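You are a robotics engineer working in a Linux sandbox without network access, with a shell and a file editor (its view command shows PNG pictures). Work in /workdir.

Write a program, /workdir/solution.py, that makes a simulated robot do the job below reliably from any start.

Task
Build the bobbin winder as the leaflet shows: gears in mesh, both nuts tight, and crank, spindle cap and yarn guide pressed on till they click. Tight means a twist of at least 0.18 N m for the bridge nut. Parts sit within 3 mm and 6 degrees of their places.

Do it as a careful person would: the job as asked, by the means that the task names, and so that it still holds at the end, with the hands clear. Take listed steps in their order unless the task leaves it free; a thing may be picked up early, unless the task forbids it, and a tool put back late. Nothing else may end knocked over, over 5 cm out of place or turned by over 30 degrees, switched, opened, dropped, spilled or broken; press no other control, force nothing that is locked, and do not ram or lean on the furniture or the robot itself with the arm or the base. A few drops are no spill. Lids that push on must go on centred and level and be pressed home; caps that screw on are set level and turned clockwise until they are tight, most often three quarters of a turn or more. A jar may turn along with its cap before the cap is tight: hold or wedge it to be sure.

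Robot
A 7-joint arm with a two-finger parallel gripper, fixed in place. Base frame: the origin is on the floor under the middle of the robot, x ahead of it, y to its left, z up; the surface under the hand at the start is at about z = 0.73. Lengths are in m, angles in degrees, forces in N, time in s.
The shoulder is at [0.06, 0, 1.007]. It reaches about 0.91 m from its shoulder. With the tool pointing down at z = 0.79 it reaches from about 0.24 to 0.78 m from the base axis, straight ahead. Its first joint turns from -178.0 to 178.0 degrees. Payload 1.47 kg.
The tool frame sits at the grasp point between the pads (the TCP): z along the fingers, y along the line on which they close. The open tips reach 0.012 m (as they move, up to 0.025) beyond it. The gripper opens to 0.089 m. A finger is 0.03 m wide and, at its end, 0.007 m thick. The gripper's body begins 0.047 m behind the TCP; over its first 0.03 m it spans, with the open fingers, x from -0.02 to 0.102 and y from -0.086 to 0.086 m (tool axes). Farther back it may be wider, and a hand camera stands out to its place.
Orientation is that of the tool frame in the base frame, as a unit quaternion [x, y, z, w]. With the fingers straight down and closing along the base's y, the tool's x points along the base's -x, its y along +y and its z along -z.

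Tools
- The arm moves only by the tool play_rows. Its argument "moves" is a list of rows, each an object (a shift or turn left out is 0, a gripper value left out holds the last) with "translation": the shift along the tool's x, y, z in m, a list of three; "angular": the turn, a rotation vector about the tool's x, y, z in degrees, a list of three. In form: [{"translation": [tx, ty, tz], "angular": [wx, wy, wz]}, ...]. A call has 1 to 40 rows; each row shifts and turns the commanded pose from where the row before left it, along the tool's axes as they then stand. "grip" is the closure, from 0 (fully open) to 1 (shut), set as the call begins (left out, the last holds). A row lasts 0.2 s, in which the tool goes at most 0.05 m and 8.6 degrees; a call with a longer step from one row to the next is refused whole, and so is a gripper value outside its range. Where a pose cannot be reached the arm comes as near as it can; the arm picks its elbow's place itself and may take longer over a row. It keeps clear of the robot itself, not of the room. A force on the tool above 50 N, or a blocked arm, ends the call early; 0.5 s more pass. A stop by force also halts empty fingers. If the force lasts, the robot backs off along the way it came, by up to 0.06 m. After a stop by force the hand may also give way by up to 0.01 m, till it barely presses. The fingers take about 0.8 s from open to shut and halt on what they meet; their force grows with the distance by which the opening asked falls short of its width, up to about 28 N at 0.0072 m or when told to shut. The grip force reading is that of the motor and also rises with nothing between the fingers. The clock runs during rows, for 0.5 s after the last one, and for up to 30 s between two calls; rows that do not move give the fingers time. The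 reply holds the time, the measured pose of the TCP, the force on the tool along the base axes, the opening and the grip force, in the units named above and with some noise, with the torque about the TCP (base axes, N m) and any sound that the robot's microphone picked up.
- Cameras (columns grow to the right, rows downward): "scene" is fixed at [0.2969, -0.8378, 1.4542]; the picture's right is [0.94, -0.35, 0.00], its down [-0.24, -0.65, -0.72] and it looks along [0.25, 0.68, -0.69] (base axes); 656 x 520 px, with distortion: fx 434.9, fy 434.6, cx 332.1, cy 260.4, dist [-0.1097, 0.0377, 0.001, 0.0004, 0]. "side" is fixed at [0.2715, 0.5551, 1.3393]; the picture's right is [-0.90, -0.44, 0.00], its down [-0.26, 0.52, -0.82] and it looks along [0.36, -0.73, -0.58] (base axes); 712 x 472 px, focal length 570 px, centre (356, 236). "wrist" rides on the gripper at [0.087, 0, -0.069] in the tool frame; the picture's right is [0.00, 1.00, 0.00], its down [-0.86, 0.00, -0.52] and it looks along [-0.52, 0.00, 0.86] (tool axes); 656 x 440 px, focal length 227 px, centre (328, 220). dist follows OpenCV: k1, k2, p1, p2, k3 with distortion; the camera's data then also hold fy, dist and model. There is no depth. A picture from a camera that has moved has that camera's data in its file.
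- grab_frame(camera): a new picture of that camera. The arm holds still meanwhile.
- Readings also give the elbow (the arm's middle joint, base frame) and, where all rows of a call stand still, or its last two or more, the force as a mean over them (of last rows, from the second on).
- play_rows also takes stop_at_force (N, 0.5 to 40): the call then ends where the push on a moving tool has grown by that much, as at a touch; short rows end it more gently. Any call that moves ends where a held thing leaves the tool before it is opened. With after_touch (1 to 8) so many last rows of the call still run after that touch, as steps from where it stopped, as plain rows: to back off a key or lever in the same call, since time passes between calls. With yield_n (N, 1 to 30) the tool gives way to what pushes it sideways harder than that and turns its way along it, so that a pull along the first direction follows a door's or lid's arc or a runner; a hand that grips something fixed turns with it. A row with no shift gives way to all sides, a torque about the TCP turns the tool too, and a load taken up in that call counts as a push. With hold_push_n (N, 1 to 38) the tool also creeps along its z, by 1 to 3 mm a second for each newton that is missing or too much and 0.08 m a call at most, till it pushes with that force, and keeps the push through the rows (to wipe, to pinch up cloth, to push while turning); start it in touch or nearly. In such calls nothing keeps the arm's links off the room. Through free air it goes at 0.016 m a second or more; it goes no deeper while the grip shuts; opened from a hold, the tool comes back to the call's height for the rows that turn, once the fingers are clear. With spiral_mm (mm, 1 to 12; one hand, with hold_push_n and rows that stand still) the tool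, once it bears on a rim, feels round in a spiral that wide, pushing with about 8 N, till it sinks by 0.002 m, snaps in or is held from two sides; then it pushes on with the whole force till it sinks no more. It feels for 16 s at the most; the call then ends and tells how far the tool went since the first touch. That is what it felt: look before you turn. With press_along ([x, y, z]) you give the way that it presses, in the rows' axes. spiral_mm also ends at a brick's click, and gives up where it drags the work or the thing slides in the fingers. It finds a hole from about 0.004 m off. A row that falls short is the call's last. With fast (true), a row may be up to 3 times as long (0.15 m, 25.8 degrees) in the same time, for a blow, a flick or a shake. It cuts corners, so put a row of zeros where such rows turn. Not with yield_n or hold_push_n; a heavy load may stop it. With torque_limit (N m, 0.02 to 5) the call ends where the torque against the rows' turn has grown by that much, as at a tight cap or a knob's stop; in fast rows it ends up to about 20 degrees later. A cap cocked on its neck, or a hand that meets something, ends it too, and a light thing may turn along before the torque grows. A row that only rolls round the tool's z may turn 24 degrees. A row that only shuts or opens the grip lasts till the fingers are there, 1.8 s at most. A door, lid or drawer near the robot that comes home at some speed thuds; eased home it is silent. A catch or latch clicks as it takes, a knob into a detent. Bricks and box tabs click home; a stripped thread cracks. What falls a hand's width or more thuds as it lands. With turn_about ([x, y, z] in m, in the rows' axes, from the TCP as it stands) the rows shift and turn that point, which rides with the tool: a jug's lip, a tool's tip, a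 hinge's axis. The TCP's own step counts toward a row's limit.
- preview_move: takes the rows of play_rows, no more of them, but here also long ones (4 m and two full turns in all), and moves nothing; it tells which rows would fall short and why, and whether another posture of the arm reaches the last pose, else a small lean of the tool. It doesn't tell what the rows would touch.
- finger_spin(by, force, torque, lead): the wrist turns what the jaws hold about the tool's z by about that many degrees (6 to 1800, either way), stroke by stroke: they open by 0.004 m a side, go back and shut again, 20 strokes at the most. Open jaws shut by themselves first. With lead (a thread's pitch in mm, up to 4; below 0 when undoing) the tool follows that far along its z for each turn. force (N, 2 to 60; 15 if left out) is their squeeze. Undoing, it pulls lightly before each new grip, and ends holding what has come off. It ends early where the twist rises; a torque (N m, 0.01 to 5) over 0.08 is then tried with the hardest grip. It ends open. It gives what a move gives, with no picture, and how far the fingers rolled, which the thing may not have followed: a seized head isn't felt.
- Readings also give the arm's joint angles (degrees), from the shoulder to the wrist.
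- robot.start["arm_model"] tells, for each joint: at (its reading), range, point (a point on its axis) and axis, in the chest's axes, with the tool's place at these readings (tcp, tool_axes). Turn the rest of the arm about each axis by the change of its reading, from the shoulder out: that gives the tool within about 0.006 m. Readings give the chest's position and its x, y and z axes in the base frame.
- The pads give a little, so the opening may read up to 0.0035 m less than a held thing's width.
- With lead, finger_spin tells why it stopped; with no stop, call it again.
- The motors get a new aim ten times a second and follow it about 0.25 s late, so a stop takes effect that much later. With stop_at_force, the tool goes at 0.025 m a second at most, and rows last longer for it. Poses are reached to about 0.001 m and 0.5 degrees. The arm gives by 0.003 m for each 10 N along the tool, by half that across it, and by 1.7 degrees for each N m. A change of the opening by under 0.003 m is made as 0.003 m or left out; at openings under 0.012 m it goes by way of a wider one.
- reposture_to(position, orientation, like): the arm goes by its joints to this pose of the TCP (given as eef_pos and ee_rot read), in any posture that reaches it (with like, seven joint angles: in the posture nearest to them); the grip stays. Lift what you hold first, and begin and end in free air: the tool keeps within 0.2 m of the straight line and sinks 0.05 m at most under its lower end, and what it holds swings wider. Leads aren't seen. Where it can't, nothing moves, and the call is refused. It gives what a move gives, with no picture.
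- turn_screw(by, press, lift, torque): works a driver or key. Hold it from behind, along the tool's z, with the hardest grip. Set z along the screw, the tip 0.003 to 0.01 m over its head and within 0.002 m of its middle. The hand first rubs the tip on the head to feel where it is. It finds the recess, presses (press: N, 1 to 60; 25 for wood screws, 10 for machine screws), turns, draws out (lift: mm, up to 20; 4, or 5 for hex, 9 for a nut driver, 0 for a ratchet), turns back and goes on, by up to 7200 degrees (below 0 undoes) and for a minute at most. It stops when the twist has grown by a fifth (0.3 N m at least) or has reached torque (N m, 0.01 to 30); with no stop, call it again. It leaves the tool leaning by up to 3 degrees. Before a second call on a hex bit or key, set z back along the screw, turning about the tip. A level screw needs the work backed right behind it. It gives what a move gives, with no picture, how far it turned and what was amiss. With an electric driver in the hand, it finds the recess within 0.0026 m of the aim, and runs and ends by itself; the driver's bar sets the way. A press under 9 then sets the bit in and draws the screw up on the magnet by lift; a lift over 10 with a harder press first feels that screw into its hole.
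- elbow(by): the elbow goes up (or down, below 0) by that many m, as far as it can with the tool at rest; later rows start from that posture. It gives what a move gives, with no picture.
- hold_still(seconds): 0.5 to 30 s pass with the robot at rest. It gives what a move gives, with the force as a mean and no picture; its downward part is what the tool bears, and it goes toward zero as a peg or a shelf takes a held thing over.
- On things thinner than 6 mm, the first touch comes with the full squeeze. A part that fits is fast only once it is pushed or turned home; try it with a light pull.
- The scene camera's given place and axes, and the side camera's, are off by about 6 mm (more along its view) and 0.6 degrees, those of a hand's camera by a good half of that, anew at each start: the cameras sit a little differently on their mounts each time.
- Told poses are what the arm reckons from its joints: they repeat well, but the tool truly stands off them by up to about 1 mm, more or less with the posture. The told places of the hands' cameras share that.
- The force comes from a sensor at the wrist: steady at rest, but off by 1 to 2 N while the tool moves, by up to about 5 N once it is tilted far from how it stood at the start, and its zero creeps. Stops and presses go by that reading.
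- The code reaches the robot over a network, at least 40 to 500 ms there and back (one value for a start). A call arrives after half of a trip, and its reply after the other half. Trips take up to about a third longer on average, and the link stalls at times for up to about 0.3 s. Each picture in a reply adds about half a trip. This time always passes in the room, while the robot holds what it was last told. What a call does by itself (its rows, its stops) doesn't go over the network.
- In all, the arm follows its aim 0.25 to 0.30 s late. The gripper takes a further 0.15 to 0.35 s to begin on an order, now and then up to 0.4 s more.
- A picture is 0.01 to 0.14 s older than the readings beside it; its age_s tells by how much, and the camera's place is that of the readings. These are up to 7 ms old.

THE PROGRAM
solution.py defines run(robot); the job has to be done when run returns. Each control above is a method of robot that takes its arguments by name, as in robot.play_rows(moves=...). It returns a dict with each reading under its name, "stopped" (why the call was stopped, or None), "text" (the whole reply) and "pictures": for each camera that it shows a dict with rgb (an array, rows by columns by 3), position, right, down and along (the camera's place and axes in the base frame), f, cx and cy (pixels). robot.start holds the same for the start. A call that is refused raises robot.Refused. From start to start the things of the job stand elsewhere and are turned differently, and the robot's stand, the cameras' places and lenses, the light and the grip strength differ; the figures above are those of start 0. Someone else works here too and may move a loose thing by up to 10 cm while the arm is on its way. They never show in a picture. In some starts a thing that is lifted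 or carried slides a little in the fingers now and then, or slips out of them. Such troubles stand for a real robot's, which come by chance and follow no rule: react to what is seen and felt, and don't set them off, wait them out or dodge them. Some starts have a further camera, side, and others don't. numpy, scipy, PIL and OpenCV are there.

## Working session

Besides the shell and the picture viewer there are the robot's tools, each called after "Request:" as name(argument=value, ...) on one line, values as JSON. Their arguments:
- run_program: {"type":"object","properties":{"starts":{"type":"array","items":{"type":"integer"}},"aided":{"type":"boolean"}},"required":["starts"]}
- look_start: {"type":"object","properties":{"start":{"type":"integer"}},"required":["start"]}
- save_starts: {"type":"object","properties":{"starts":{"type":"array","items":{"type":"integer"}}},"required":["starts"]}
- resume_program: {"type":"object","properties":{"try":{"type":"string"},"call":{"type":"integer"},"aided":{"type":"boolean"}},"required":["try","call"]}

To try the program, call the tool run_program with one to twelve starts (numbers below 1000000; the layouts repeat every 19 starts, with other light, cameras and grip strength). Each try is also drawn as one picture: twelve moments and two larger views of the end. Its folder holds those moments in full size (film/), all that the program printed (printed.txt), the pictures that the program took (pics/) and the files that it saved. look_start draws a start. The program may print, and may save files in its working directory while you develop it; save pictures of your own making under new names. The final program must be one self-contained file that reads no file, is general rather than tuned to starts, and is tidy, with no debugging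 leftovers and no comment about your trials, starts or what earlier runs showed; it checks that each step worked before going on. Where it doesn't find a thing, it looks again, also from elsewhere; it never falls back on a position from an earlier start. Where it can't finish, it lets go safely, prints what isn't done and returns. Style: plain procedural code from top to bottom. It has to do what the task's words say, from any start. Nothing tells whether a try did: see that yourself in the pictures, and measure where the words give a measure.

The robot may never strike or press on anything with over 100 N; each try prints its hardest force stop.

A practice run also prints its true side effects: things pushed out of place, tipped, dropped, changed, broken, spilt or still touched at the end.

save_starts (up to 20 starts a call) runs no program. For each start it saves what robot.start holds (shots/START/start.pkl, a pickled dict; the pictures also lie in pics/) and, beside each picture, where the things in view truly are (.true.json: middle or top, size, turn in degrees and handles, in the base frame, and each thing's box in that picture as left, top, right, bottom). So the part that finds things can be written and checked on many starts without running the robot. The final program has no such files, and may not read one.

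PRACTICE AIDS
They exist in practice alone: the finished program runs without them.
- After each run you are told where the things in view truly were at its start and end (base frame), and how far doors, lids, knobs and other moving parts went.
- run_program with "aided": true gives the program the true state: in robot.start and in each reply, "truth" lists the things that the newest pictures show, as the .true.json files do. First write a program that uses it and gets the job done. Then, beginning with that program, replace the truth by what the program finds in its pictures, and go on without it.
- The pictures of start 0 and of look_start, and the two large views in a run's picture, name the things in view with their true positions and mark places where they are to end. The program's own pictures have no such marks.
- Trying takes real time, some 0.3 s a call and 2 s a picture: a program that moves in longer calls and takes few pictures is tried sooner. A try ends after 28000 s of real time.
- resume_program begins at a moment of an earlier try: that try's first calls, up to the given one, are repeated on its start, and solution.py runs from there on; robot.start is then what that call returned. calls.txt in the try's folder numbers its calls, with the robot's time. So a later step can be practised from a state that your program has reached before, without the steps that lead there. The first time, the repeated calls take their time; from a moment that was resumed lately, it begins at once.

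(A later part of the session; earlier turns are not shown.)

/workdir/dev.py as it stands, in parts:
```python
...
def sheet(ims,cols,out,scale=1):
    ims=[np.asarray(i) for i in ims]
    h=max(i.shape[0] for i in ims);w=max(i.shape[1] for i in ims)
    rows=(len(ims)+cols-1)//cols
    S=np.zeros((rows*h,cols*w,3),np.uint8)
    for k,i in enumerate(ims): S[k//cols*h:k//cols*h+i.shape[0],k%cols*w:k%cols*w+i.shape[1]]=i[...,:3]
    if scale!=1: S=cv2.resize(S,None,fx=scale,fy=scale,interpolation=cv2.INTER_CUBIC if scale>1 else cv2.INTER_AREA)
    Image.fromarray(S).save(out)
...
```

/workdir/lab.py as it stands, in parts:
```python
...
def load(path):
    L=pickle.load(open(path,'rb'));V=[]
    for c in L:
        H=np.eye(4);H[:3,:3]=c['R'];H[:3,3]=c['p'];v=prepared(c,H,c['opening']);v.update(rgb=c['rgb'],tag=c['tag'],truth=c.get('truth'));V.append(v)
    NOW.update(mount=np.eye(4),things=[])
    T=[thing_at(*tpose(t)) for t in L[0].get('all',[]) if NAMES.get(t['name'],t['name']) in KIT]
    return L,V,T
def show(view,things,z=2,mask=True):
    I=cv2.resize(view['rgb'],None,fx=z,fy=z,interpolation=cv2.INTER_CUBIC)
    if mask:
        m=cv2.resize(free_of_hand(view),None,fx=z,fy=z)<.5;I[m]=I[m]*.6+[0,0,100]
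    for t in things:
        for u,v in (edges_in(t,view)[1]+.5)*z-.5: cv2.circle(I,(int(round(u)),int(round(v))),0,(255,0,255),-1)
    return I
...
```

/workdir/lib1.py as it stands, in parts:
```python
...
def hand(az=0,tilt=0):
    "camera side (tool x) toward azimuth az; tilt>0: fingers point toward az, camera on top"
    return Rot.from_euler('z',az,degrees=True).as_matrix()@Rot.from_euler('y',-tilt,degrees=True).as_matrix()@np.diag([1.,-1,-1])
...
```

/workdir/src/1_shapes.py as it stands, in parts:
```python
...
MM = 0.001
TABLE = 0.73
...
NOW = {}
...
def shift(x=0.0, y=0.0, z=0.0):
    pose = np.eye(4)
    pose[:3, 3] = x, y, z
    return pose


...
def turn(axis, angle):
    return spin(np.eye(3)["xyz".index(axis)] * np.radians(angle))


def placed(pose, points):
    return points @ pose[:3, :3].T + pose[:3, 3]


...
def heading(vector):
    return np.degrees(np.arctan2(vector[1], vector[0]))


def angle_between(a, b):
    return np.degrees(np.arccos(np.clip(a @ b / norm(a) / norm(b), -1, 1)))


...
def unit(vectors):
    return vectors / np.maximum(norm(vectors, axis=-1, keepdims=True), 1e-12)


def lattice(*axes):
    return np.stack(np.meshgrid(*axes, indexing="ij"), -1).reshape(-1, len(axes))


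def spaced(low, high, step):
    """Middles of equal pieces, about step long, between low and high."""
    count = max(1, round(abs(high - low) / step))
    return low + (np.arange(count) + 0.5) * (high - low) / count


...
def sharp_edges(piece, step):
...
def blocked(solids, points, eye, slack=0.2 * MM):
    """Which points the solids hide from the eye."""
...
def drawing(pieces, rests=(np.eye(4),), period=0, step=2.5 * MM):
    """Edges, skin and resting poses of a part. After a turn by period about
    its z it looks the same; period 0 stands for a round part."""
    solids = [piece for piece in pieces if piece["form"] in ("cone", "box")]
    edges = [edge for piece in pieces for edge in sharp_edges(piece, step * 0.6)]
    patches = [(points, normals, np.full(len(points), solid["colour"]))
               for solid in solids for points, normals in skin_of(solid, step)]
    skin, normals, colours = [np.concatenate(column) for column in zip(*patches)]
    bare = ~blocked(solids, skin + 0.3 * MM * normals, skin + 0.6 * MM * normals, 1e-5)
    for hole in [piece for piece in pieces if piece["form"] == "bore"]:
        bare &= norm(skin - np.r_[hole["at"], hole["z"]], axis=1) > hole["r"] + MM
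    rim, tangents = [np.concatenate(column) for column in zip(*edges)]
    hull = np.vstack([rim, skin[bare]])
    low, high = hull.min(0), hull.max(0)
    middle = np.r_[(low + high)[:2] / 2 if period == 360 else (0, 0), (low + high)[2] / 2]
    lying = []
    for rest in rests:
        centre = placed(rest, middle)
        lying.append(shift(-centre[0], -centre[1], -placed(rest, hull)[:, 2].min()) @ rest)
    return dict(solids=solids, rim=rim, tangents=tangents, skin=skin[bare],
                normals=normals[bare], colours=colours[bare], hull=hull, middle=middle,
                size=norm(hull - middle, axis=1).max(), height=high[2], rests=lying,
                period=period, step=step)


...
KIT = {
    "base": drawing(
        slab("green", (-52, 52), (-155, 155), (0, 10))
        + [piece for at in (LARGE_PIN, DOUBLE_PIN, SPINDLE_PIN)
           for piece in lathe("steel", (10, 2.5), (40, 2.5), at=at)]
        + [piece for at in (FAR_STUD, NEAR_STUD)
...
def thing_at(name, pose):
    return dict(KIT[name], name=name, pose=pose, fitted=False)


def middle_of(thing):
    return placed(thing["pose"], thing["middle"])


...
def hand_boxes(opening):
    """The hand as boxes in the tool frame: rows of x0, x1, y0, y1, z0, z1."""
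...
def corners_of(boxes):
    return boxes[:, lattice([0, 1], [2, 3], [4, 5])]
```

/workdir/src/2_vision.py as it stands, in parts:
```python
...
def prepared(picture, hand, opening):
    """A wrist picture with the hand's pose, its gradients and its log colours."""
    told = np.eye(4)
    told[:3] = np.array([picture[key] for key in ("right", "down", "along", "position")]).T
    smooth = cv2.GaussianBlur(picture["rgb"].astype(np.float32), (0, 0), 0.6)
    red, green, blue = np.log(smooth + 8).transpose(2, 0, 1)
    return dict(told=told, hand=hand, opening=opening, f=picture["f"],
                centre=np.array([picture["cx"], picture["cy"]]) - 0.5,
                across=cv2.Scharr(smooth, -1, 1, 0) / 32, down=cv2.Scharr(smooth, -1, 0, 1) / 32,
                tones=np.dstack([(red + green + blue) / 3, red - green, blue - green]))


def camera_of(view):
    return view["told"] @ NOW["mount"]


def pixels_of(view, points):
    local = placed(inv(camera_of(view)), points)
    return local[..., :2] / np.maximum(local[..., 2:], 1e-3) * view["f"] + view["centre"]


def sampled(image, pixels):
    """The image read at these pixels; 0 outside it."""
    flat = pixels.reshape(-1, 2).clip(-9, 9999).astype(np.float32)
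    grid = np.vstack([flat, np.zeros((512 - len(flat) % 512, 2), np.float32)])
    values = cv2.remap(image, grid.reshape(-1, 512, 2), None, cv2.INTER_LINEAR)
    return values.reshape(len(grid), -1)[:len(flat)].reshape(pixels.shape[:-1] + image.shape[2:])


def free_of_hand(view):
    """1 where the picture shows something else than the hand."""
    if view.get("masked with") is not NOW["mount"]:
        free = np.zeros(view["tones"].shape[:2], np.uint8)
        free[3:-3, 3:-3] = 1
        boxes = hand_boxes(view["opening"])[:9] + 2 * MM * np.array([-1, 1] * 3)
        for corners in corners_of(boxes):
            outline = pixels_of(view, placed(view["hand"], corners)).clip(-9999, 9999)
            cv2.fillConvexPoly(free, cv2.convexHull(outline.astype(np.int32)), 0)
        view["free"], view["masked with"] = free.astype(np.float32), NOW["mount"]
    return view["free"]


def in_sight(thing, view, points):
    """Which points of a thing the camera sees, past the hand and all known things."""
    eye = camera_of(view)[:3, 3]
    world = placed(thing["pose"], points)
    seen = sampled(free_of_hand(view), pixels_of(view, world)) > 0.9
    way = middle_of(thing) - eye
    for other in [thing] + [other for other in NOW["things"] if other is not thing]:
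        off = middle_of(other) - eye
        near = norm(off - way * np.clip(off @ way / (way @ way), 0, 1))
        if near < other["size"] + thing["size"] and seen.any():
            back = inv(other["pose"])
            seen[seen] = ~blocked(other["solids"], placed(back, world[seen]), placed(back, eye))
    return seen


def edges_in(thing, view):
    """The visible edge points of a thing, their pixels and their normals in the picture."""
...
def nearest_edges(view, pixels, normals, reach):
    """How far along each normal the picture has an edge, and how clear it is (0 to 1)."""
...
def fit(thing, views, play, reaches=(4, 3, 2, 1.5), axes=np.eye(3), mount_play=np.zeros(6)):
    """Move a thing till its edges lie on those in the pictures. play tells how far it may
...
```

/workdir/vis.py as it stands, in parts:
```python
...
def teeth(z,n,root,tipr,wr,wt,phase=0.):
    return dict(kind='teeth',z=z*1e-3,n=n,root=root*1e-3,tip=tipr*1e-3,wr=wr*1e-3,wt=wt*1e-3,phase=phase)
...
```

View /workdir/v/a.png

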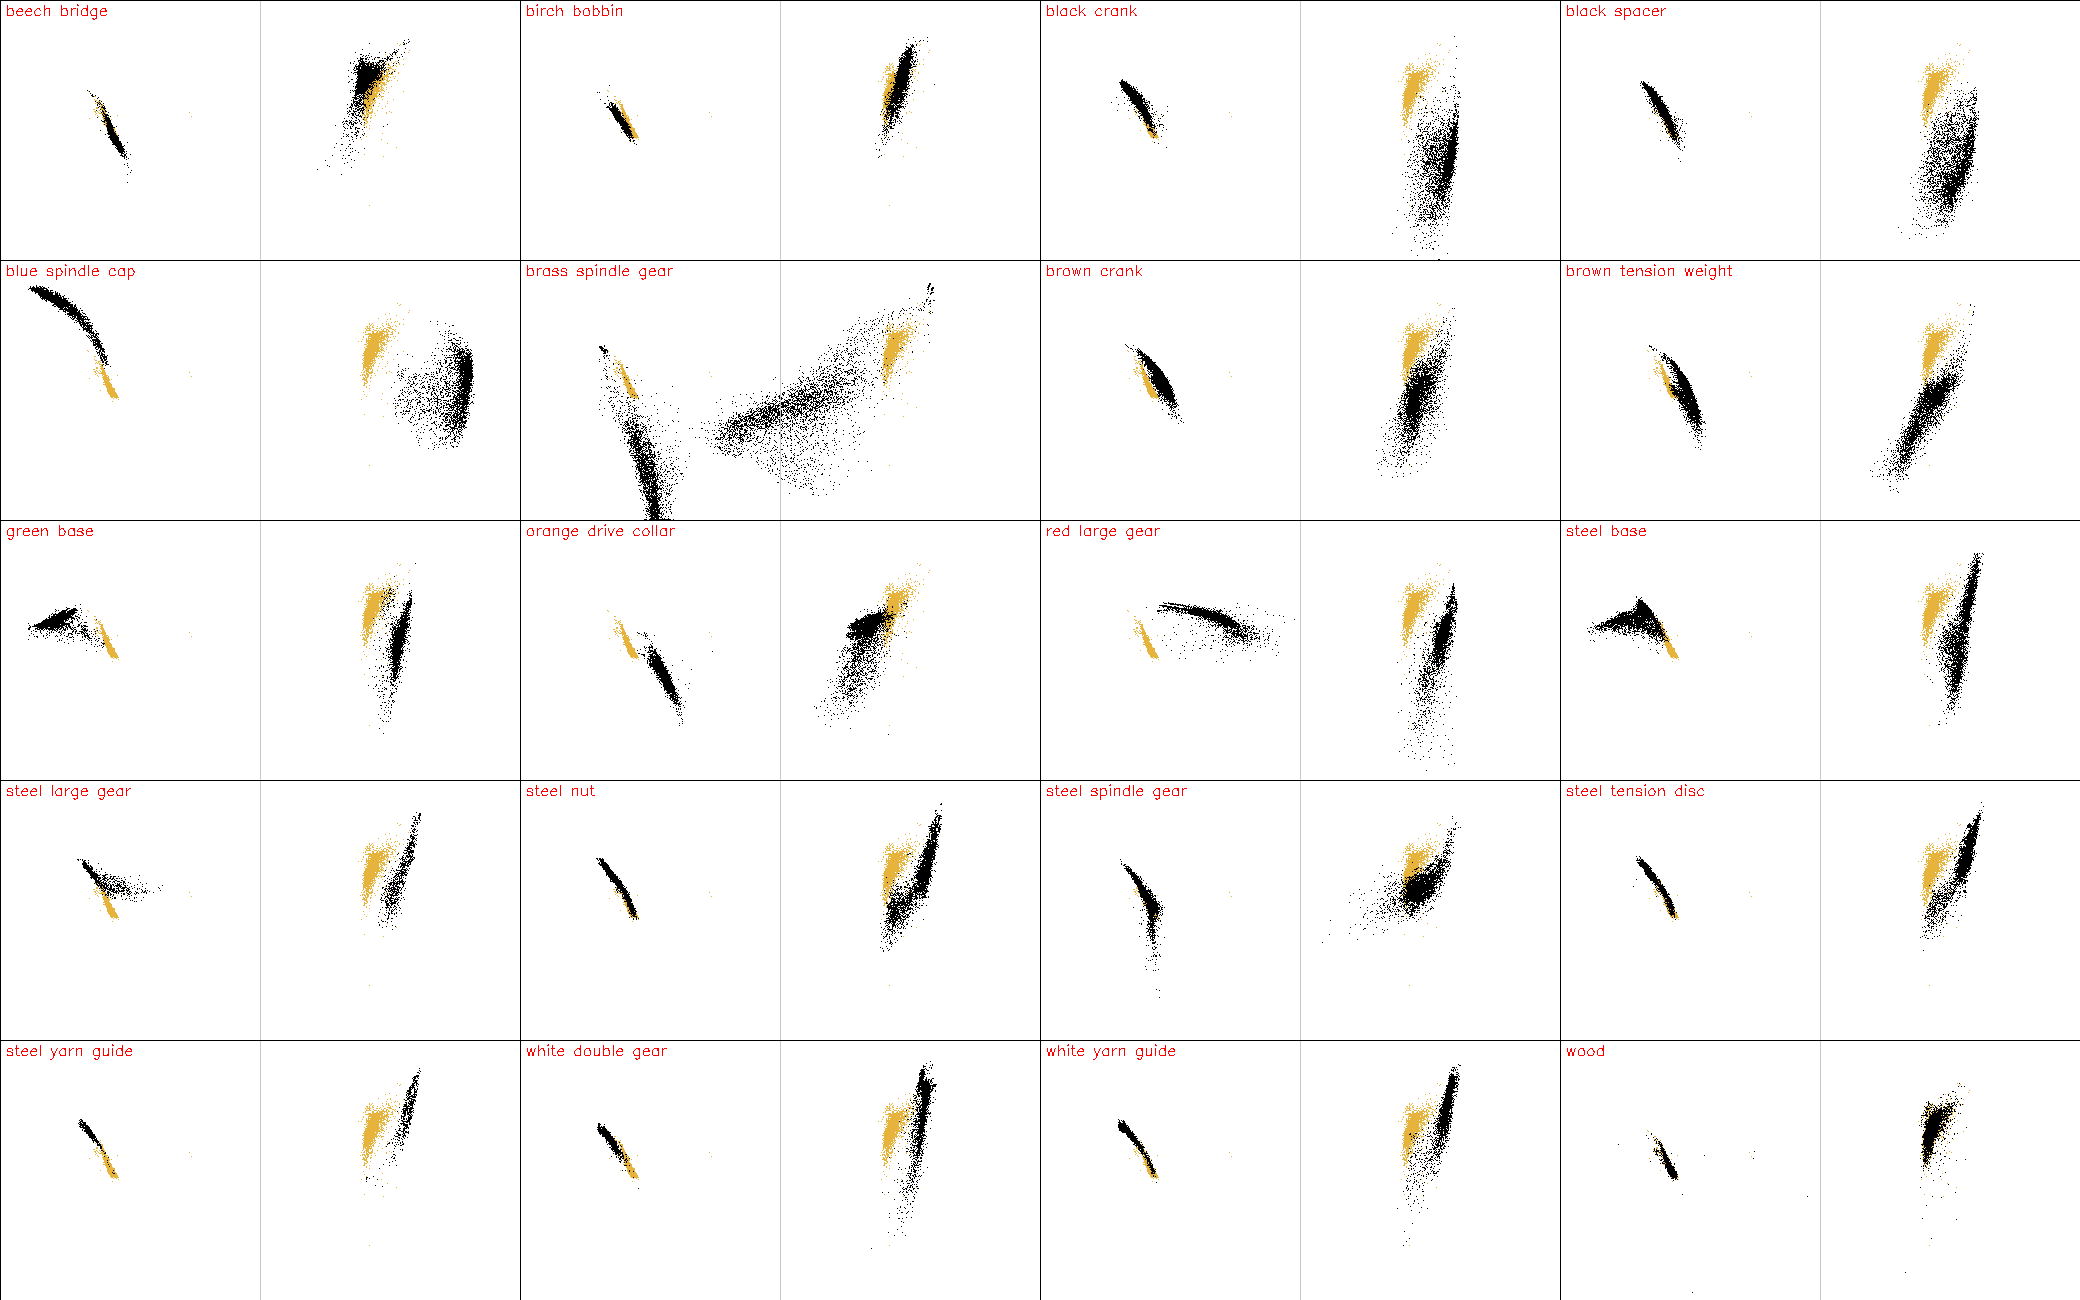

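```bash
cd /workdir && python - <<'E'
s=open('src/2_vision.py').read()
s=s.replace("""                tones=np.dstack([(red + green + blue) / 3, red - green, blue - green]))
""","""                tones=np.dstack([(red + green + blue) / 3, red - green + 0.42 * (blue - green),
                                 blue - green]))
""")
open('src/2_vision.py','w').write(s)
E
cat > src/3_search.py <<'E'
# ---------------------------------------------------------- finding things

# Ranges of lightness, redness and blueness, as logarithms against the table's wood.
COLOURS = {
    "wood": ((-0.55, 0.45), (-0.04, 0.05), (-0.14, 0.22)),
    "beech": ((0.05, 0.9), (-0.04, 0.06), (-0.2, 0.14)),
    "birch": ((-0.4, 0.7), (-0.12, -0.025), (-0.05, 0.23)),
    "black": ((-3, -0.4), (-0.1, 0.08), (0.05, 0.55)),
    "blue": ((-1.6, 0.4), (-0.4, 0.1), (0.52, 1.4)),
    "brass": ((-2, 0.45), (-0.6, -0.02), (-2.5, -0.22)),
    "brown": ((-2, -0.28), (0.07, 0.28), (-0.35, 0.3)),
    "green": ((-1.6, 0.3), (-0.7, -0.16), (0.08, 0.45)),
    "orange": ((-1.1, 0.2), (0.11, 0.33), (-0.55, -0.04)),
    "red": ((-1.8, 0.35), (0.33, 1.3), (-0.05, 0.5)),
    "steel": ((-0.45, 1), (-0.11, 0.06), (0.2, 0.55)),
    "white": ((-0.15, 1), (-0.14, 0.02), (0.22, 0.5)),
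    "paper": ((-0.15, 1), (-0.14, 0.04), (0.2, 0.55)),
}
SOFTNESS = np.array([0.08, 0.012, 0.025], np.float32)
CELL = 3 * MM
WORK_AREA = np.array([[0.2, -0.84], [1.05, 0.84]])
ON_TABLE = (3, 3, 0, 0, 0, 4)


def likeness(tones, colour):
    """How well tones suit a colour, from 0 to 1."""
    low, high = (np.array(COLOURS[colour]).T + NOW["wood"]).astype(np.float32)
    inside = np.minimum(tones - low, high - tones) / SOFTNESS
    return (0.5 + 0.5 * np.tanh(inside / 2)).prod(-1)


def from_above(view, image, area, height):
    """An image of the view, cast on a level plane and laid out in cells (x by y)."""
    lens = np.array([[view["f"], 0, view["centre"][0]], [0, view["f"], view["centre"][1]],
                     [0, 0, 1]])
    cells = np.array([[0, CELL, area[0, 0]], [CELL, 0, area[0, 1]], [0, 0, TABLE + height],
                      [0, 0, 1]])
    mapping = lens @ inv(camera_of(view))[:3] @ cells
    rows, columns = np.round((area[1] - area[0]) / CELL).astype(int)
    cast = cv2.warpPerspective(image, mapping, (columns, rows),
                               flags=cv2.INTER_LINEAR | cv2.WARP_INVERSE_MAP)
    depth = mapping[2, 0] * np.arange(columns) + mapping[2, 1] * np.arange(rows)[:, None]
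    cast[depth + mapping[2, 2] < 0.05] = 0
    return cast


def learn_wood(views):
    """Take the table's colour, which fills most of the room in front of the robot."""
    points = lattice(spaced(0.35, 0.75, 0.01), spaced(-0.4, 0.4, 0.01), [TABLE])
    tones = [sampled(view["tones"], pixels)[sampled(free_of_hand(view), pixels) > 0.9]
             for view in views for pixels in [pixels_of(view, points)]]
    NOW["wood"] = np.median(np.vstack(tones), 0)


def probes_of(kind, rest):
    """Points of a resting part with their colours, and bare points round its foot."""
    shuffle = np.random.default_rng(0).permutation
    skin = placed(rest, kind["skin"] - min(1.5 * MM, kind["step"] / 2) * kind["normals"])
    facing = kind["normals"] @ rest[2, :3]
    above = placed(inv(rest), UP)
    open_above = ~blocked(kind["solids"], kind["skin"] + 0.3 * MM * kind["normals"], above)
    upper = shuffle(np.flatnonzero(open_above & (facing > 0.3)))[:45]
    sides = shuffle(np.flatnonzero(np.abs(facing) < 0.3))[:15]
    inner = np.r_[upper, sides]
    hull = placed(rest, kind["hull"])
    foot = hull[hull[:, 2] < 25 * MM]
    ring = lattice(*[spaced(foot[:, k].min() - 0.01, foot[:, k].max() + 0.01, 2 * MM)
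                     for k in (0, 1)], [0.0])
    distance = cKDTree(foot[:, :2]).query(ring[:, :2])[0]
    ring = ring[(distance > 4.5 * MM) & (distance < 7 * MM)]
    ring = ring[~blocked(kind["solids"], placed(inv(rest), ring), above)]
    return skin[inner], kind["colours"][inner], shuffle(ring)[:40]


def likely_poses(name, views, area, rests, count):
    """The poses on the table at which the views' colours suit a part best."""
    kind, layers, found = KIT[name], {}, []
    border = int(kind["size"] / CELL) + 6
    wider = area + np.array([[-1], [1]]) * border * CELL
    images = {colour: [np.dstack([likeness(view["tones"], colour) - 0.5, np.ones_like(free)])
                       * free[..., None] for view in views for free in [free_of_hand(view)]]
              for colour in set(kind["colours"])}

    def layer(colour, height):
        key = colour, round(height / (2 * CELL))
        if key not in layers:
            total = sum(from_above(view, image, wider, key[1] * 2 * CELL)
                        for view, image in zip(views, images[colour]))
            layers[key] = total[..., 0] / (total[..., 1] + 0.3)
        return layers[key]

    for rest in rests:
        inner, colours, ring = probes_of(kind, rest)
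        points = np.vstack([inner, ring])
        around = np.max([layer(colour, 0) for colour in set(colours)], 0) / -len(ring)
        maps = [layer(colour, point[2]) / len(inner) for colour, point in zip(colours, inner)]
        maps += [around] * len(ring)
        round_foot = kind["period"] < 360 and abs(rest[2, 2]) > 0.99
        step = 360 if round_foot else np.clip(np.degrees(2 * CELL / kind["size"]), 3, 15)
        yaws = spaced(0, 360, step)
        rows, columns = np.array(around.shape) - 2 * border
        best, best_yaw = np.full((rows, columns), -9, np.float32), np.zeros((rows, columns))
        for yaw in yaws:
            offsets = np.round(placed(turn("z", yaw), points)[:, :2] / CELL).astype(int) + border
            score = np.zeros((rows, columns), np.float32)
            for image, (i, j) in zip(maps, offsets):
                score += image[i:i + rows, j:j + columns]
            best_yaw[score > best] = yaw
            best = np.maximum(best, score)
        for cell in np.argwhere((best == ndimage.maximum_filter(best, 9)) & (best > 0.1)):
            place = shift(*area[0] + cell * CELL, TABLE)
            found.append((best[tuple(cell)], place @ turn("z", best_yaw[tuple(cell)]) @ rest))
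    return [pose for _, pose in sorted(found, key=lambda entry: -entry[0])[:count]]


def edge_support(thing, view):
    """The share of a thing's edges that a picture bears out, and how many it could show."""
    _, pixels, normals = edges_in(thing, view)
    if len(pixels) < 12:
        return 0.0, 0
    miss, clear = nearest_edges(view, pixels, normals, 2)
    return np.mean(clear * np.exp(-0.5 * miss ** 2)), len(pixels)


def rating(thing, views):
    """How well the pictures bear a thing out by its edges and colours, from 0 to 1."""
    marks, weights = [0.0], [1e-9]
    for view in views:
        support, count = edge_support(thing, view)
        eye = placed(inv(thing["pose"]), camera_of(view)[:3, 3])
        facing = (unit(eye - thing["skin"]) * thing["normals"]).sum(1)
        front = np.flatnonzero(facing > 0.3)
        front = front[::1 + len(front) // 150]
        front = front[in_sight(thing, view, (thing["skin"] + 0.3 * MM * thing["normals"])[front])]
        if count and len(front):
            tones = sampled(view["tones"], pixels_of(view, placed(thing["pose"],
                                                                  thing["skin"][front])))
            suits = np.choose(0, [np.zeros(len(front))])
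            for colour in set(thing["colours"][front]):
                suits += likeness(tones, colour) * (thing["colours"][front] == colour)
            marks.append(np.sqrt(support * np.average(suits, weights=facing[front])))
            weights.append(count)
    return np.average(marks, weights=weights)


def best_views(thing, views, count=3):
    """The views that show most of a thing, and from nearest by."""
    def worth(view):
        shown = sampled(free_of_hand(view), pixels_of(view, placed(thing["pose"], thing["rim"])))
        return shown.mean() ** 2 / norm(camera_of(view)[:3, 3] - middle_of(thing))
    return [view for view in sorted(views, key=worth)[::-1][:count] if worth(view) > 0.2]


def take_best_spin(thing, views, angles):
    """Turn a thing about its own axis by the angle that the pictures bear out best."""
    pose, marks = thing["pose"], []
    for angle in angles:
        thing["pose"] = pose @ turn("z", angle)
        marks.append(sum(edge_support(thing, view)[0] for view in views))
    thing["pose"] = pose @ turn("z", angles[int(np.argmax(marks))])


def settle(thing, views, play=ON_TABLE, reaches=(4, 3, 2, 1.5)):
    """Fit a thing that is roughly known, its teeth and its two ends included."""
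    if 0 < thing["period"] < 360:
        fit(thing, views, play, reaches[:2])
        take_best_spin(thing, views[:2], np.arange(0, thing["period"], 2.5))
    fit(thing, views, play, reaches)
    if thing["name"] in ("base", "bridge"):
        take_best_spin(thing, views, (0, 180))
        fit(thing, views, play, reaches[2:])


def overlap(a, b):
    """Whether two things would stand in each other's place."""
    if norm(middle_of(a) - middle_of(b)) > a["size"] + b["size"]:
        return False
    a, b = sorted((a, b), key=lambda thing: thing["size"])
    points = placed(a["pose"], a["skin"])
    return np.mean(cKDTree(placed(b["pose"], b["skin"])).query(points)[0] < 4 * MM) > 0.3


def candidates(name, views, area, rests, count):
    found = []
    for pose in likely_poses(name, views, area, rests, count):
        thing = thing_at(name, pose)
        shown = best_views(thing, views)
        settle(thing, shown)
        thing["rating"] = rating(thing, shown)
        found.append(thing)
    return found


E
cat > t.py <<'E'
from lab import *
CAL=pickle.load(open('cal.pkl','rb'))
R={}
for s in map(int,sys.argv[1:]):
    L,V,T=load(f'runs/016_start{s}/log.pkl');V=V[:9];learn_wood(V);t0=time.time()
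    b=candidates('base',V,WORK_AREA,KIT['base']['rests'],2);print(s,[(round(t['rating'],2),middle_of(t)[:2].round(3),round(heading(t['pose'][:,0]))) for t in b],round(time.time()-t0,1))
    NOW['mount']=CAL[s][0];T=[thing_at(*x) for x in CAL[s][1]]
    lf=candidates('leaflet',V,WORK_AREA,KIT['leaflet']['rests'],4);print('  leaflet',[(round(t['rating'],2),(t['pose'][:2,3]-middle_of(b[0])[:2]).round(3),round(heading(t['pose'][:,0]),1)) for t in lf])
    if s==20: sheet([show(V[i],lf[:1],1) for i in (4,5,6,7)],2,'v/a.png')
    for n in KIT:
        if n in ('base','leaflet'): continue
        t0=time.time();C=candidates(n,V,WORK_AREA,KIT[n]['rests'][:2 if n=='crank' else 1],6);o=[]
        for c in C:
            d=[norm(middle_of(c)-middle_of(t)) for t in T];t=T[np.argmin(d)]
            ok=min(d)<.004 and t['name']==n and (n not in('bridge','crank','yarn guide') or angle_between(c['pose'][:3,2 if n=='yarn guide' else 0],t['pose'][:3,2 if n=='yarn guide' else 0])<6)
            R.setdefault(n,[]).append((ok,c['rating'],s,t['name'] if min(d)<.04 else str(middle_of(c)[:2].round(2))))
print(time.time()-t0)
for n,r in R.items(): print('%-15s'%n,sum(x[0] for x in r),' '.join('%.2f'%v for v in sorted(x[1] for x in r if x[0])[:10]),'| false',[(round(float(x[1]),2),)+x[2:] for x in sorted(r,key=lambda x:-x[1]) if not x[0]][:4])
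E
time python t.py 19 20 21 22 23 24 25 26 27 28
```

```text
19 [(np.float64(0.47), array([ 0.569, -0.181]), 0), (np.float64(0.61), array([ 0.569, -0.195]), 0)] 2.3
  leaflet [(np.float64(0.74), array([ 0.202, -0.003]), np.float64(0.2)), (np.float64(0.52), array([0.201, 0.088]), np.float64(0.3)), (np.float64(0.47), array([ 0.201, -0.091]), np.float64(2.1)), (np.float64(0.23), array([0.184, 0.061]), np.float64(-0.2))]
20 [(np.float64(0.64), array([ 0.619, -0.04 ]), 0), (np.float64(0.39), array([0.618, 0.014]), 179)] 1.9
  leaflet [(np.float64(0.79), array([0.185, 0.043]), np.float64(2.6)), (np.float64(0.28), array([0.172, 0.093]), np.float64(1.0)), (np.float64(0.34), array([0.175, 0.114]), np.float64(2.6)), (np.float64(0.59), array([0.181, 0.134]), np.float64(2.5))]
21 [(np.float64(0.66), array([0.562, 0.013]), 0), (np.float64(0.43), array([0.562, 0.094]), 180)] 1.6
  leaflet [(np.float64(0.76), array([0.226, 0.011]), np.float64(-0.8)), (np.float64(0.42), array([0.226, 0.096]), np.float64(-2.7)), (np.float64(0.37), array([0.22 , 0.062]), np.float64(-1.4)), (np.float64(0.34), array([0.221, 0.076]), np.float64(-1.5))]
22 [(np.float64(0.73), array([0.561, 0.008]), 0), (np.float64(0.48), array([0.561, 0.061]), 180)] 2.0
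  leaflet [(np.float64(0.79), array([ 0.221, -0.012]), np.float64(1.0)), (np.float64(0.4), array([ 0.216, -0.032]), np.float64(3.9)), (np.float64(0.36), array([0.212, 0.045]), np.float64(1.5)), (np.float64(0.33), array([ 0.188, -0.008]), np.float64(-7.4))]
23 [(np.float64(0.59), array([ 0.565, -0.194]), 0), (np.float64(0.32), array([ 0.567, -0.29 ]), 1)] 1.7
  leaflet [(np.float64(0.81), array([0.217, 0.003]), np.float64(-0.0)), (np.float64(0.56), array([0.218, 0.094]), np.float64(-0.1)), (np.float64(0.3), array([0.21 , 0.051]), np.float64(-0.9)), (np.float64(0.57), array([0.218, 0.072]), np.float64(-0.1))]
24 [(np.float64(0.68), array([0.564, 0.112]), 0), (np.float64(0.45), array([0.564, 0.165]), -180)] 1.6
  leaflet [(np.float64(0.8), array([ 0.221, -0.006]), np.float64(-1.4)), (np.float64(0.57), array([0.223, 0.072]), np.float64(-1.7)), (np.float64(0.36), array([0.215, 0.044]), np.float64(-1.2)), (np.float64(0.41), array([0.224, 0.118]), np.float64(-2.5))]
25 [(np.float64(0.64), array([0.57 , 0.113]), 0), (np.float64(0.46), array([0.57 , 0.164]), 180)] 1.9
  leaflet [(np.float64(0.77), array([ 0.212, -0.001]), np.float64(0.1)), (np.float64(0.5), array([ 0.212, -0.067]), np.float64(0.1)), (np.float64(0.39), array([0.204, 0.035]), np.float64(0.1)), (np.float64(0.44), array([0.211, 0.067]), np.float64(-1.0))]
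26 [(np.float64(0.64), array([0.566, 0.059]), 0), (np.float64(0.46), array([0.566, 0.005]), 0)] 1.8
  leaflet [(np.float64(0.8), array([0.203, 0.072]), np.float64(2.4)), (np.float64(0.53), array([0.206, 0.007]), np.float64(2.4)), (np.float64(0.33), array([0.193, 0.108]), np.float64(3.3)), (np.float64(0.31), array([0.194, 0.14 ]), np.float64(2.7))]
27 [(np.float64(0.62), array([0.565, 0.008]), 0), (np.float64(0.45), array([ 0.565, -0.037]), 0)] 2.1
  leaflet [(np.float64(0.75), array([0.212, 0.046]), np.float64(2.3)), (np.float64(0.38), array([0.207, 0.016]), np.float64(4.9)), (np.float64(0.38), array([0.187, 0.034]), np.float64(7.7)), (np.float64(0.58), array([ 0.214, -0.012]), np.float64(2.3))]
28 [(np.float64(0.67), array([0.564, 0.013]), 0), (np.float64(0.46), array([0.564, 0.065]), -180)] 2.1
  leaflet [(np.float64(0.8), array([0.212, 0.086]), np.float64(2.0)), (np.float64(0.41), array([0.207, 0.062]), np.float64(4.8)), (np.float64(0.57), array([0.214, 0.028]), np.float64(2.0)), (np.float64(0.37), array([0.203, 0.144]), np.float64(0.8))]
0.49688148498535156
bridge          10 0.67 0.69 0.74 0.75 0.76 0.77 0.78 0.78 0.80 0.80 | false [(0.69, 22, 'bridge'), (0.66, 26, 'bridge'), (0.62, 25, 'bridge'), (0.61, 26, '[0.45 0.83]')]
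large gear      9 0.57 0.60 0.61 0.61 0.63 0.64 0.65 0.66 0.67 | false [(0.45, 23, 'large gear'), (0.0, 19, '[0.64 0.84]'), (0.0, 19, '[ 0.21 -0.01]'), (0.0, 19, '[ 0.2  -0.05]')]
double gear     9 0.57 0.61 0.64 0.66 0.67 0.68 0.68 0.69 0.71 | false [(0.48, 20, 'double gear'), (0.35, 22, '[1.01 0.36]'), (0.34, 21, '[ 1.03 -0.37]'), (0.34, 23, '[0.81 0.62]')]
spindle gear    10 0.41 0.51 0.54 0.54 0.56 0.57 0.57 0.60 0.61 0.62 | false [(0.19, 23, '[0.9  0.54]'), (0.15, 19, '[0.9  0.54]'), (0.14, 19, '[0.71 0.8 ]'), (0.08, 26, '[0.63 0.8 ]')]
crank           10 0.50 0.52 0.55 0.57 0.58 0.59 0.61 0.64 0.66 0.66 | false [(0.56, 24, '[0.62 0.81]'), (0.38, 25, '[ 0.47 -0.09]'), (0.32, 24, 'crank'), (0.31, 27, '[ 0.72 -0.41]')]
yarn guide      1 0.75 | false [(0.76, 26, 'yarn guide'), (0.75, 23, 'yarn guide'), (0.68, 21, 'yarn guide'), (0.58, 28, 'yarn guide')]
bobbin          10 0.74 0.76 0.76 0.77 0.77 0.77 0.78 0.79 0.81 0.81 | false [(0.34, 22, '[0.49 0.77]'), (0.26, 27, '[0.49 0.77]'), (0.26, 22, '[0.49 0.74]'), (0.25, 23, '[0.6  0.55]')]
spacer          13 0.65 0.67 0.71 0.71 0.71 0.74 0.76 0.76 0.76 0.79 | false [(0.35, 20, '[0.73 0.62]'), (0.34, 25, '[0.2  0.13]'), (0.34, 25, '[0.21 0.22]'), (0.33, 26, '[0.2  0.22]')]
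drive collar    10 0.76 0.77 0.78 0.80 0.80 0.80 0.81 0.82 0.82 0.82 | false [(0.36, 25, '[0.49 0.73]'), (0.33, 24, '[0.49 0.73]'), (0.33, 26, '[0.49 0.68]'), (0.32, 23, '[0.88 0.6 ]')]
tension disc    10 0.70 0.75 0.75 0.76 0.77 0.78 0.78 0.79 0.80 0.80 | false [(0.59, 26, '[1.04 0.29]'), (0.49, 20, 'nut'), (0.48, 22, '[0.79 0.74]'), (0.47, 28, '[ 0.8 -0.1]')]
nut             20 0.57 0.65 0.68 0.68 0.70 0.70 0.73 0.73 0.74 0.74 | false [(0.72, 25, 'tension disc'), (0.72, 20, 'tension disc'), (0.72, 24, 'tension disc'), (0.71, 26, 'tension disc')]
tension weight  10 0.61 0.67 0.68 0.70 0.70 0.71 0.72 0.73 0.75 0.76 | false [(0.48, 22, 'crank'), (0.44, 24, '[0.49 0.81]'), (0.43, 25, '[0.49 0.81]'), (0.42, 21, 'crank')]
spindle cap     10 0.72 0.72 0.73 0.73 0.73 0.73 0.76 0.76 0.77 0.82 | false [(0.6, 20, '[ 1.02 -0.32]'), (0.35, 28, '[ 0.97 -0.15]'), (0.34, 24, '[ 0.97 -0.15]'), (0.34, 21, '[ 0.98 -0.29]')]
real	2m19.937s
user	2m39.903s
sys	0m7.111s
```

View /workdir/v/a.png

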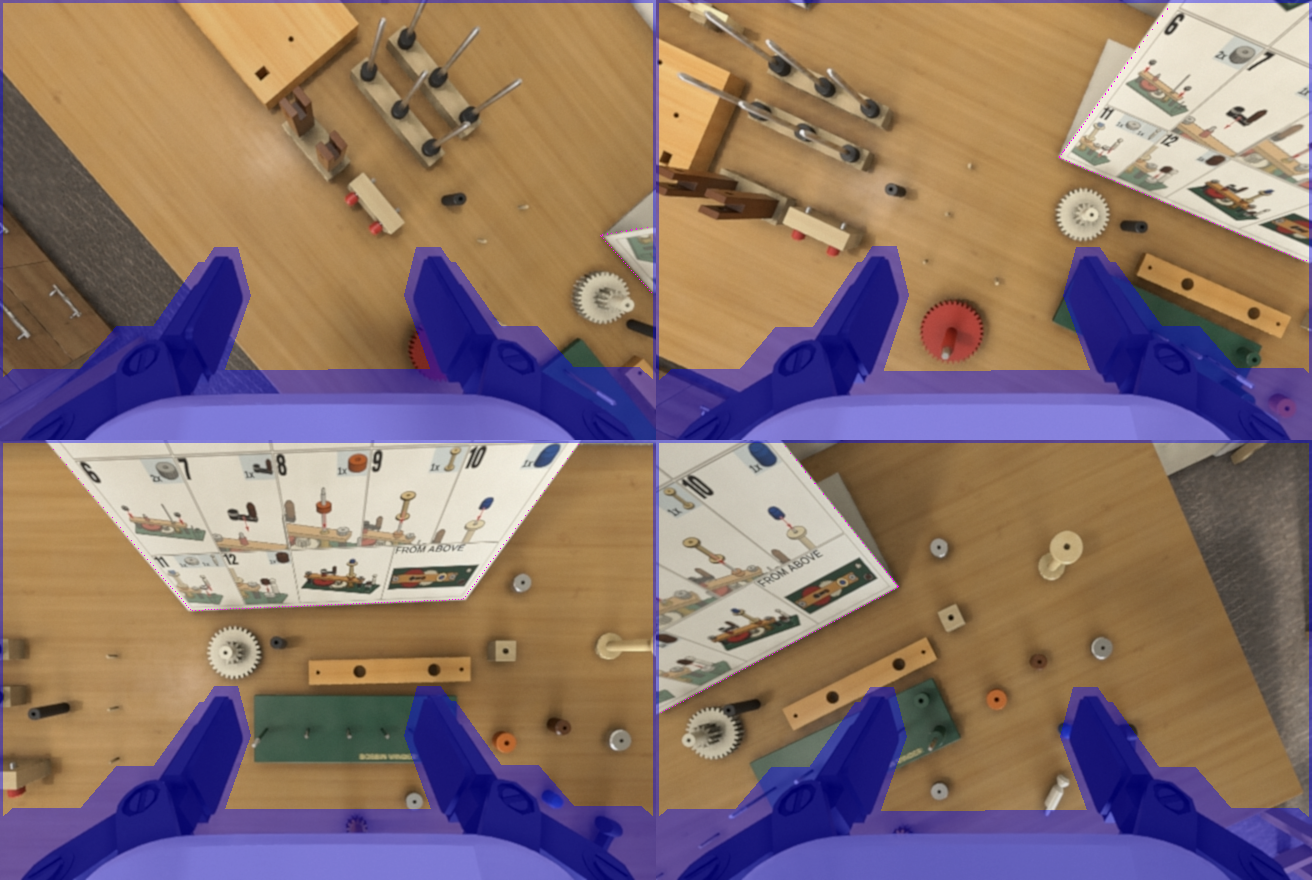

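```bash
cd /workdir && python - <<'E'
s=open('src/1_shapes.py').read()
s=s.replace("""    solids = [piece for piece in pieces if piece["form"] in ("cone", "box")]
    edges =""","""    solids = [piece for piece in pieces if piece["form"] in ("cone", "box")]
    for solid in solids:
        solid["outline"] = np.vstack([points for points, _ in sharp_edges(solid, 3 * step)])
    edges =""")
open('src/1_shapes.py','w').write(s)
s=open('src/2_vision.py').read()
a=s.index('def free_of_hand');b=s.index('def in_sight')
s=s[:a]+'''def blot_out(image, view, points):
    outline = pixels_of(view, points).clip(-9999, 9999).round().astype(np.int32)
    cv2.fillConvexPoly(image, cv2.convexHull(outline), 0)


def free_of_hand(view):
    """1 where the picture shows something else than the hand."""
    if view.get("masked with") is not NOW["mount"]:
        free = np.zeros(view["tones"].shape[:2], np.float32)
        free[3:-3, 3:-3] = 1
        boxes = hand_boxes(view["opening"])[:9] + MM * np.array([-1, 1] * 3)
        for corners in corners_of(boxes):
            blot_out(free, view, placed(view["hand"], corners))
        view["free"], view["masked with"] = free, NOW["mount"]
    return view["free"]


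def unexplained(view, margin):
    """1 where the picture shows neither the hand nor a known thing."""
    free = np.ones(view["tones"].shape[:2], np.float32)
    for thing in NOW["things"]:
        for solid in thing["solids"]:
            blot_out(free, view, placed(thing["pose"], solid["outline"]))
    return cv2.erode(free, np.ones((2 * margin + 1,) * 2)) * free_of_hand(view)


'''+s[b:]
open('src/2_vision.py','w').write(s)
s=open('src/3_search.py').read()
a=s.index('def learn_wood');b=s.index('def probes_of')
s=s[:a]+'''def cells_of(points):
    """Index of these points in maps of the work area."""
    cells = np.round((points[..., :2] - WORK_AREA[0]) / CELL).astype(int)
    return tuple(cells.clip(0, np.array(NOW["table"].shape) - 1).T)


def map_table(views):
    """Learn the colour of the table, which fills the room ahead, and how far it goes."""
    points = lattice(spaced(0.35, 0.75, 0.01), spaced(-0.4, 0.4, 0.01), [TABLE])
    tones = [sampled(view["tones"], pixels)[sampled(free_of_hand(view), pixels) > 0.9]
             for view in views for pixels in [pixels_of(view, points)]]
    NOW["wood"] = np.median(np.vstack(tones), 0)
    votes = sum(from_above(view, (likeness(view["tones"], "wood") - 0.55) * free_of_hand(view),
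                           WORK_AREA, 0) for view in views)
    patches = ndimage.label(ndimage.binary_opening(votes > 0.05, iterations=7))[0]
    wooden = patches == 1 + np.argmax(np.bincount(patches.ravel())[1:])
    table = np.zeros(wooden.shape, np.uint8)
    cv2.fillConvexPoly(table, cv2.convexHull(cv2.findNonZero(wooden.astype(np.uint8))), 1)
    NOW["table"] = ndimage.distance_transform_edt(np.pad(table, 1))[1:-1, 1:-1] * CELL


def map_clutter(views):
    """Points of whatever else stands on the table: the columns that hide it in every view."""
    images = []
    for view in views:
        slope = np.sqrt((view["across"] ** 2 + view["down"] ** 2).sum(2))
        busy = cv2.dilate(slope, np.ones((3, 3))) > 0.07 * np.exp(NOW["wood"][0])
        free = unexplained(view, 5)
        bare = (likeness(view["tones"], "wood") > 0.25) & ~busy
        images.append(np.dstack([free * bare, free * ~bare]))
    standing, points = NOW["table"] > 0.02, [np.zeros((0, 3))]
    for height in np.arange(0.004, 0.13, 0.006):
        bare, hidden = sum(from_above(view, image, WORK_AREA, height)
                           for view, image in zip(views, images)).transpose(2, 0, 1)
        standing &= (bare < 0.5) & (hidden > 1.5)
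        cells = np.argwhere(standing)
        points.append(np.c_[WORK_AREA[0] + cells * CELL, np.full(len(cells), TABLE + height)])
    NOW["clutter"] = np.vstack(points)


'''+s[b:]
a=s.index('def likely_poses');b=s.index('def edge_support')
s=s[:a]+'''def likely_poses(name, views, area, rests, count):
    """The poses on the table at which the views' colours suit a part best."""
    kind, layers, found = KIT[name], {}, []
    border = int(kind["size"] / CELL) + 6
    wider = area + np.array([[-1], [1]]) * border * CELL
    masks = [unexplained(view, 2)[..., None] for view in views]
    images = {colour: [mask * cv2.merge([likeness(view["tones"], colour) - 0.5, mask])
                       for view, mask in zip(views, masks)]
              for colour in {"wood", *kind["colours"]}}

    def layer(colour, height):
        key = colour, round(height / (2 * CELL))
        if key not in layers:
            total = sum(from_above(view, image, wider, key[1] * 2 * CELL)
                        for view, image in zip(views, images[colour]))
            layers[key] = total[..., 0] / (total[..., 1] + 0.3)
        return layers[key]

    for rest in rests:
        inner, colours, ring = probes_of(kind, rest)
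        around = 0.3 * layer("wood", 0) - 0.7 * np.max([layer(c, 0) for c in set(colours)], 0)
        maps = [layer(colour, point[2]) / len(inner) for colour, point in zip(colours, inner)]
        maps += [around / len(ring)] * len(ring)
        rows, columns = np.array(around.shape) - 2 * border
        step = np.clip(np.degrees(2 * CELL / kind["size"]), 3, 15)
        sectors = [spaced(start, start + 90, step) for start in range(0, 360, 90)]
        for yaws in [[0]] if kind["period"] < 360 and abs(rest[2, 2]) > 0.99 else sectors:
            scores = np.zeros((len(yaws), rows, columns), np.float32)
            for score, yaw in zip(scores, yaws):
                offsets = placed(turn("z", yaw), np.vstack([inner, ring]))[:, :2] / CELL
                for image, (i, j) in zip(maps, offsets.round().astype(int) + border):
                    score += image[i:i + rows, j:j + columns]
            best = scores.max(0)
            for i, j in np.argwhere((best == ndimage.maximum_filter(best, 9)) & (best > 0.1)):
                place = np.r_[area[0] + CELL * np.array([i, j]), TABLE]
                if NOW["table"][cells_of(place)] > 0:
                    yaw = yaws[np.argmax(scores[:, i, j])]
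                    found.append((best[i, j], shift(*place) @ turn("z", yaw) @ rest))
    return [pose for _, pose in sorted(found, key=lambda entry: -entry[0])[:count]]


'''+s[b:]
s=s.replace("suits = np.choose(0, [np.zeros(len(front))])","suits = np.zeros(len(front))")
a=s.index('def settle')
s=s[:a]+'''def settle(thing, views, play=ON_TABLE, reaches=(4, 3, 2, 1.5)):
    """Fit a thing that is roughly known; a gear first as a plain wheel, then by its teeth."""
    if 0 < thing["period"] < 360:
        for _ in range(2):
            fit(thing, views, np.multiply(play, (1, 1, 1, 1, 1, 0)), reaches[:1] * 2)
            take_best_spin(thing, views[:2], np.arange(0, thing["period"], 2.5))
    fit(thing, views, play, reaches)


def search(name, views, area=WORK_AREA, rests=None, count=8):
    """The likeliest place of a part that isn't among the known things yet, or None."""
    found = []
    for pose in likely_poses(name, views, area, rests or KIT[name]["rests"], count):
        thing = thing_at(name, pose)
        shown = best_views(thing, views)
        fit(thing, shown, ON_TABLE, (4, 3))
        if rating(thing, shown) > 0.2:
            settle(thing, shown)
            found.append(dict(thing, rating=rating(thing, shown)))
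    NOW['dbg'] = found
    best = max(found, key=lambda thing: thing["rating"], default=None)
    return best if best and best["rating"] > 0.38 else None


'''
open('src/3_search.py','w').write(s)
E
cat > t.py <<'E'
from lab import *
CAL=pickle.load(open('cal.pkl','rb'))
ims=[]
for s in map(int,sys.argv[1:]):
    L,V,T=load(f'runs/016_start{s}/log.pkl');V=V[:9];t0=time.time()
    NOW['mount']=CAL[s][0];T=[thing_at(*x) for x in CAL[s][1]];map_table(V);o=[]
    for n in list(KIT):
      for k in range(2 if n in('nut','spacer') else 1):
        c=search(n,V,rests=KIT[n]['rests'][:2 if n=='crank' else 1])
        if not c: o.append(n+' MISSING');continue
        NOW['things'].append(c)
        if n=='leaflet': continue
        t=min([t for t in T if t['name']==n],key=lambda t:norm(middle_of(c)-middle_of(t)));ax=2 if n=='yarn guide' else 0
        ok=norm(middle_of(c)-middle_of(t))<.003 and (n not in('base','bridge','crank','yarn guide') or angle_between(c['pose'][:3,ax],t['pose'][:3,ax])<6)
        f=max([x['rating'] for x in NOW['dbg'] if (norm(middle_of(x)-middle_of(c))>.006 or x['pose'][:3,ax]@c['pose'][:3,ax]<0 and c['period']==360)]+[0])
        o.append('%s %.2f/%.2f%s'%(n[:2]+n[-3:],c['rating'],f,'' if ok else ' WRONG %.0f'%(norm(middle_of(c)-middle_of(t))*1e3)))
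    print(s,round(time.time()-t0),' '.join(o))
    map_clutter(V);I=np.dstack([(NOW['table']>0)*80]*3).astype(np.uint8)
    for t in NOW['things']: I[cells_of(placed(t['pose'],t['hull']))]=(0,120,0)
    P=NOW['clutter'];h=(P[:,2]-TABLE)*1e3;I[cells_of(P)]=np.c_[np.clip(h*8,0,255),np.clip(h*4-100,0,255),np.clip(255-h*8,0,255)]
    ims.append(I[::-1,::-1])
pickle.dump(ims,open('/tmp/i%s.pkl'%sys.argv[1],'wb'))
E
export OMP_NUM_THREADS=1 OPENBLAS_NUM_THREADS=1; (python t.py 19 20 21 22 23 & python t.py 24 25 26 27 28; wait); python -c "
from dev import *
sheet(pickle.load(open('/tmp/i19.pkl','rb'))+pickle.load(open('/tmp/i24.pkl','rb')),3,'v/a.png',1.1)"
```

```text
24 24 baase 0.75/0.54 brdge 0.78/0.67 laear 0.63/0.00 doear 0.68/0.00 spear 0.57/0.00 crank 0.57/0.40 yaide 0.75/0.56 bobin 0.81/0.00 spcer 0.81/0.33 spcer 0.81/0.33 drlar 0.81/0.00 teisc 0.80/0.44 nunut 0.76/0.74 nunut 0.76/0.74 teght 0.69/0.43 spcap 0.80/0.00
25 23 baase 0.78/0.56 brdge 0.80/0.71 laear 0.65/0.00 doear 0.66/0.00 spear 0.56/0.00 crank 0.66/0.37 yaide 0.71/0.55 bobin 0.77/0.00 spacer MISSING spacer MISSING drlar 0.76/0.36 teisc 0.80/0.42 nunut 0.74/0.65 nunut 0.75/0.65 teght 0.70/0.42 spcap 0.76/0.00
26 23 baase 0.76/0.56 brdge 0.77/0.68 laear 0.67/0.00 doear 0.69/0.32 spear 0.63/0.00 crank 0.61/0.22 yaide 0.76/0.57 WRONG 0 bobin 0.77/0.00 spcer 0.82/0.78 spcer 0.82/0.78 drlar 0.81/0.00 teisc 0.79/0.45 nunut 0.76/0.75 nunut 0.76/0.75 teght 0.72/0.40 spcap 0.77/0.00
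27 22 baase 0.75/0.54 brdge 0.75/0.67 laear 0.65/0.00 doear 0.67/0.00 spear 0.54/0.00 crank 0.64/0.32 yaide 0.79/0.57 bobin 0.79/0.00 spcer 0.76/0.71 spcer 0.71/0.29 drlar 0.83/0.00 teisc 0.75/0.47 nunut 0.77/0.75 nunut 0.77/0.75 teght 0.72/0.36 spcap 0.73/0.00
28 22 baase 0.73/0.54 brdge 0.80/0.72 laear 0.61/0.00 doear 0.72/0.31 spear 0.59/0.00 crank 0.52/0.00 yaide 0.79/0.58 bobin 0.81/0.00 spcer 0.79/0.73 spcer 0.79/0.73 drlar 0.79/0.00 teisc 0.77/0.52 nunut 0.76/0.76 nunut 0.76/0.76 teght 0.67/0.35 spcap 0.76/0.00
19 25 baase 0.68/0.48 brdge 0.79/0.71 laear 0.57/0.00 doear 0.61/0.32 spear 0.50/0.00 crank 0.55/0.29 yaide 0.70/0.57 bobin 0.77/0.00 spcer 0.70/0.65 spcer 0.65/0.28 drlar 0.78/0.00 teisc 0.75/0.44 nunut 0.73/0.72 nunut 0.73/0.72 teght 0.61/0.34 spcap 0.73/0.00
20 23 baase 0.68/0.49 brdge 0.69/0.62 laear 0.61/0.00 doear 0.62/0.33 spear 0.57/0.00 crank 0.50/0.00 yaide 0.75/0.54 bobin 0.76/0.23 spcer 0.76/0.68 spcer 0.74/0.68 drlar 0.77/0.00 teisc 0.78/0.49 nunut 0.78/0.68 nunut 0.78/0.68 teght 0.68/0.27 spcap 0.72/0.00
21 23 baase 0.75/0.55 brdge 0.75/0.61 laear 0.66/0.00 doear 0.58/0.00 spear 0.61/0.00 crank 0.60/0.23 yaide 0.68/0.53 WRONG 1 bobin 0.77/0.00 spcer 0.76/0.76 spcer 0.76/0.30 drlar 0.80/0.00 teisc 0.79/0.44 nunut 0.77/0.70 nunut 0.70/0.27 teght 0.76/0.42 spcap 0.72/0.00
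22 23 baase 0.74/0.53 brdge 0.80/0.71 laear 0.59/0.00 doear 0.67/0.49 spear 0.54/0.00 crank 0.58/0.31 yaide 0.55/0.51 WRONG 12 bobin 0.77/0.26 spcer 0.71/0.30 spacer MISSING drlar 0.80/0.00 teisc 0.76/0.49 nunut 0.76/0.74 nunut 0.76/0.74 teght 0.73/0.36 spcap 0.72/0.00
23 24 baase 0.75/0.56 brdge 0.66/0.59 laear 0.44/0.00 WRONG 5 doear 0.64/0.34 spear 0.59/0.00 crank 0.66/0.31 yaide 0.75/0.51 WRONG 1 bobin 0.73/0.25 spcer 0.75/0.00 spcer 0.75/0.00 drlar 0.82/0.00 teisc 0.70/0.44 nunut 0.71/0.57 nunut 0.71/0.57 teght 0.76/0.35 spcap 0.73/0.00
```

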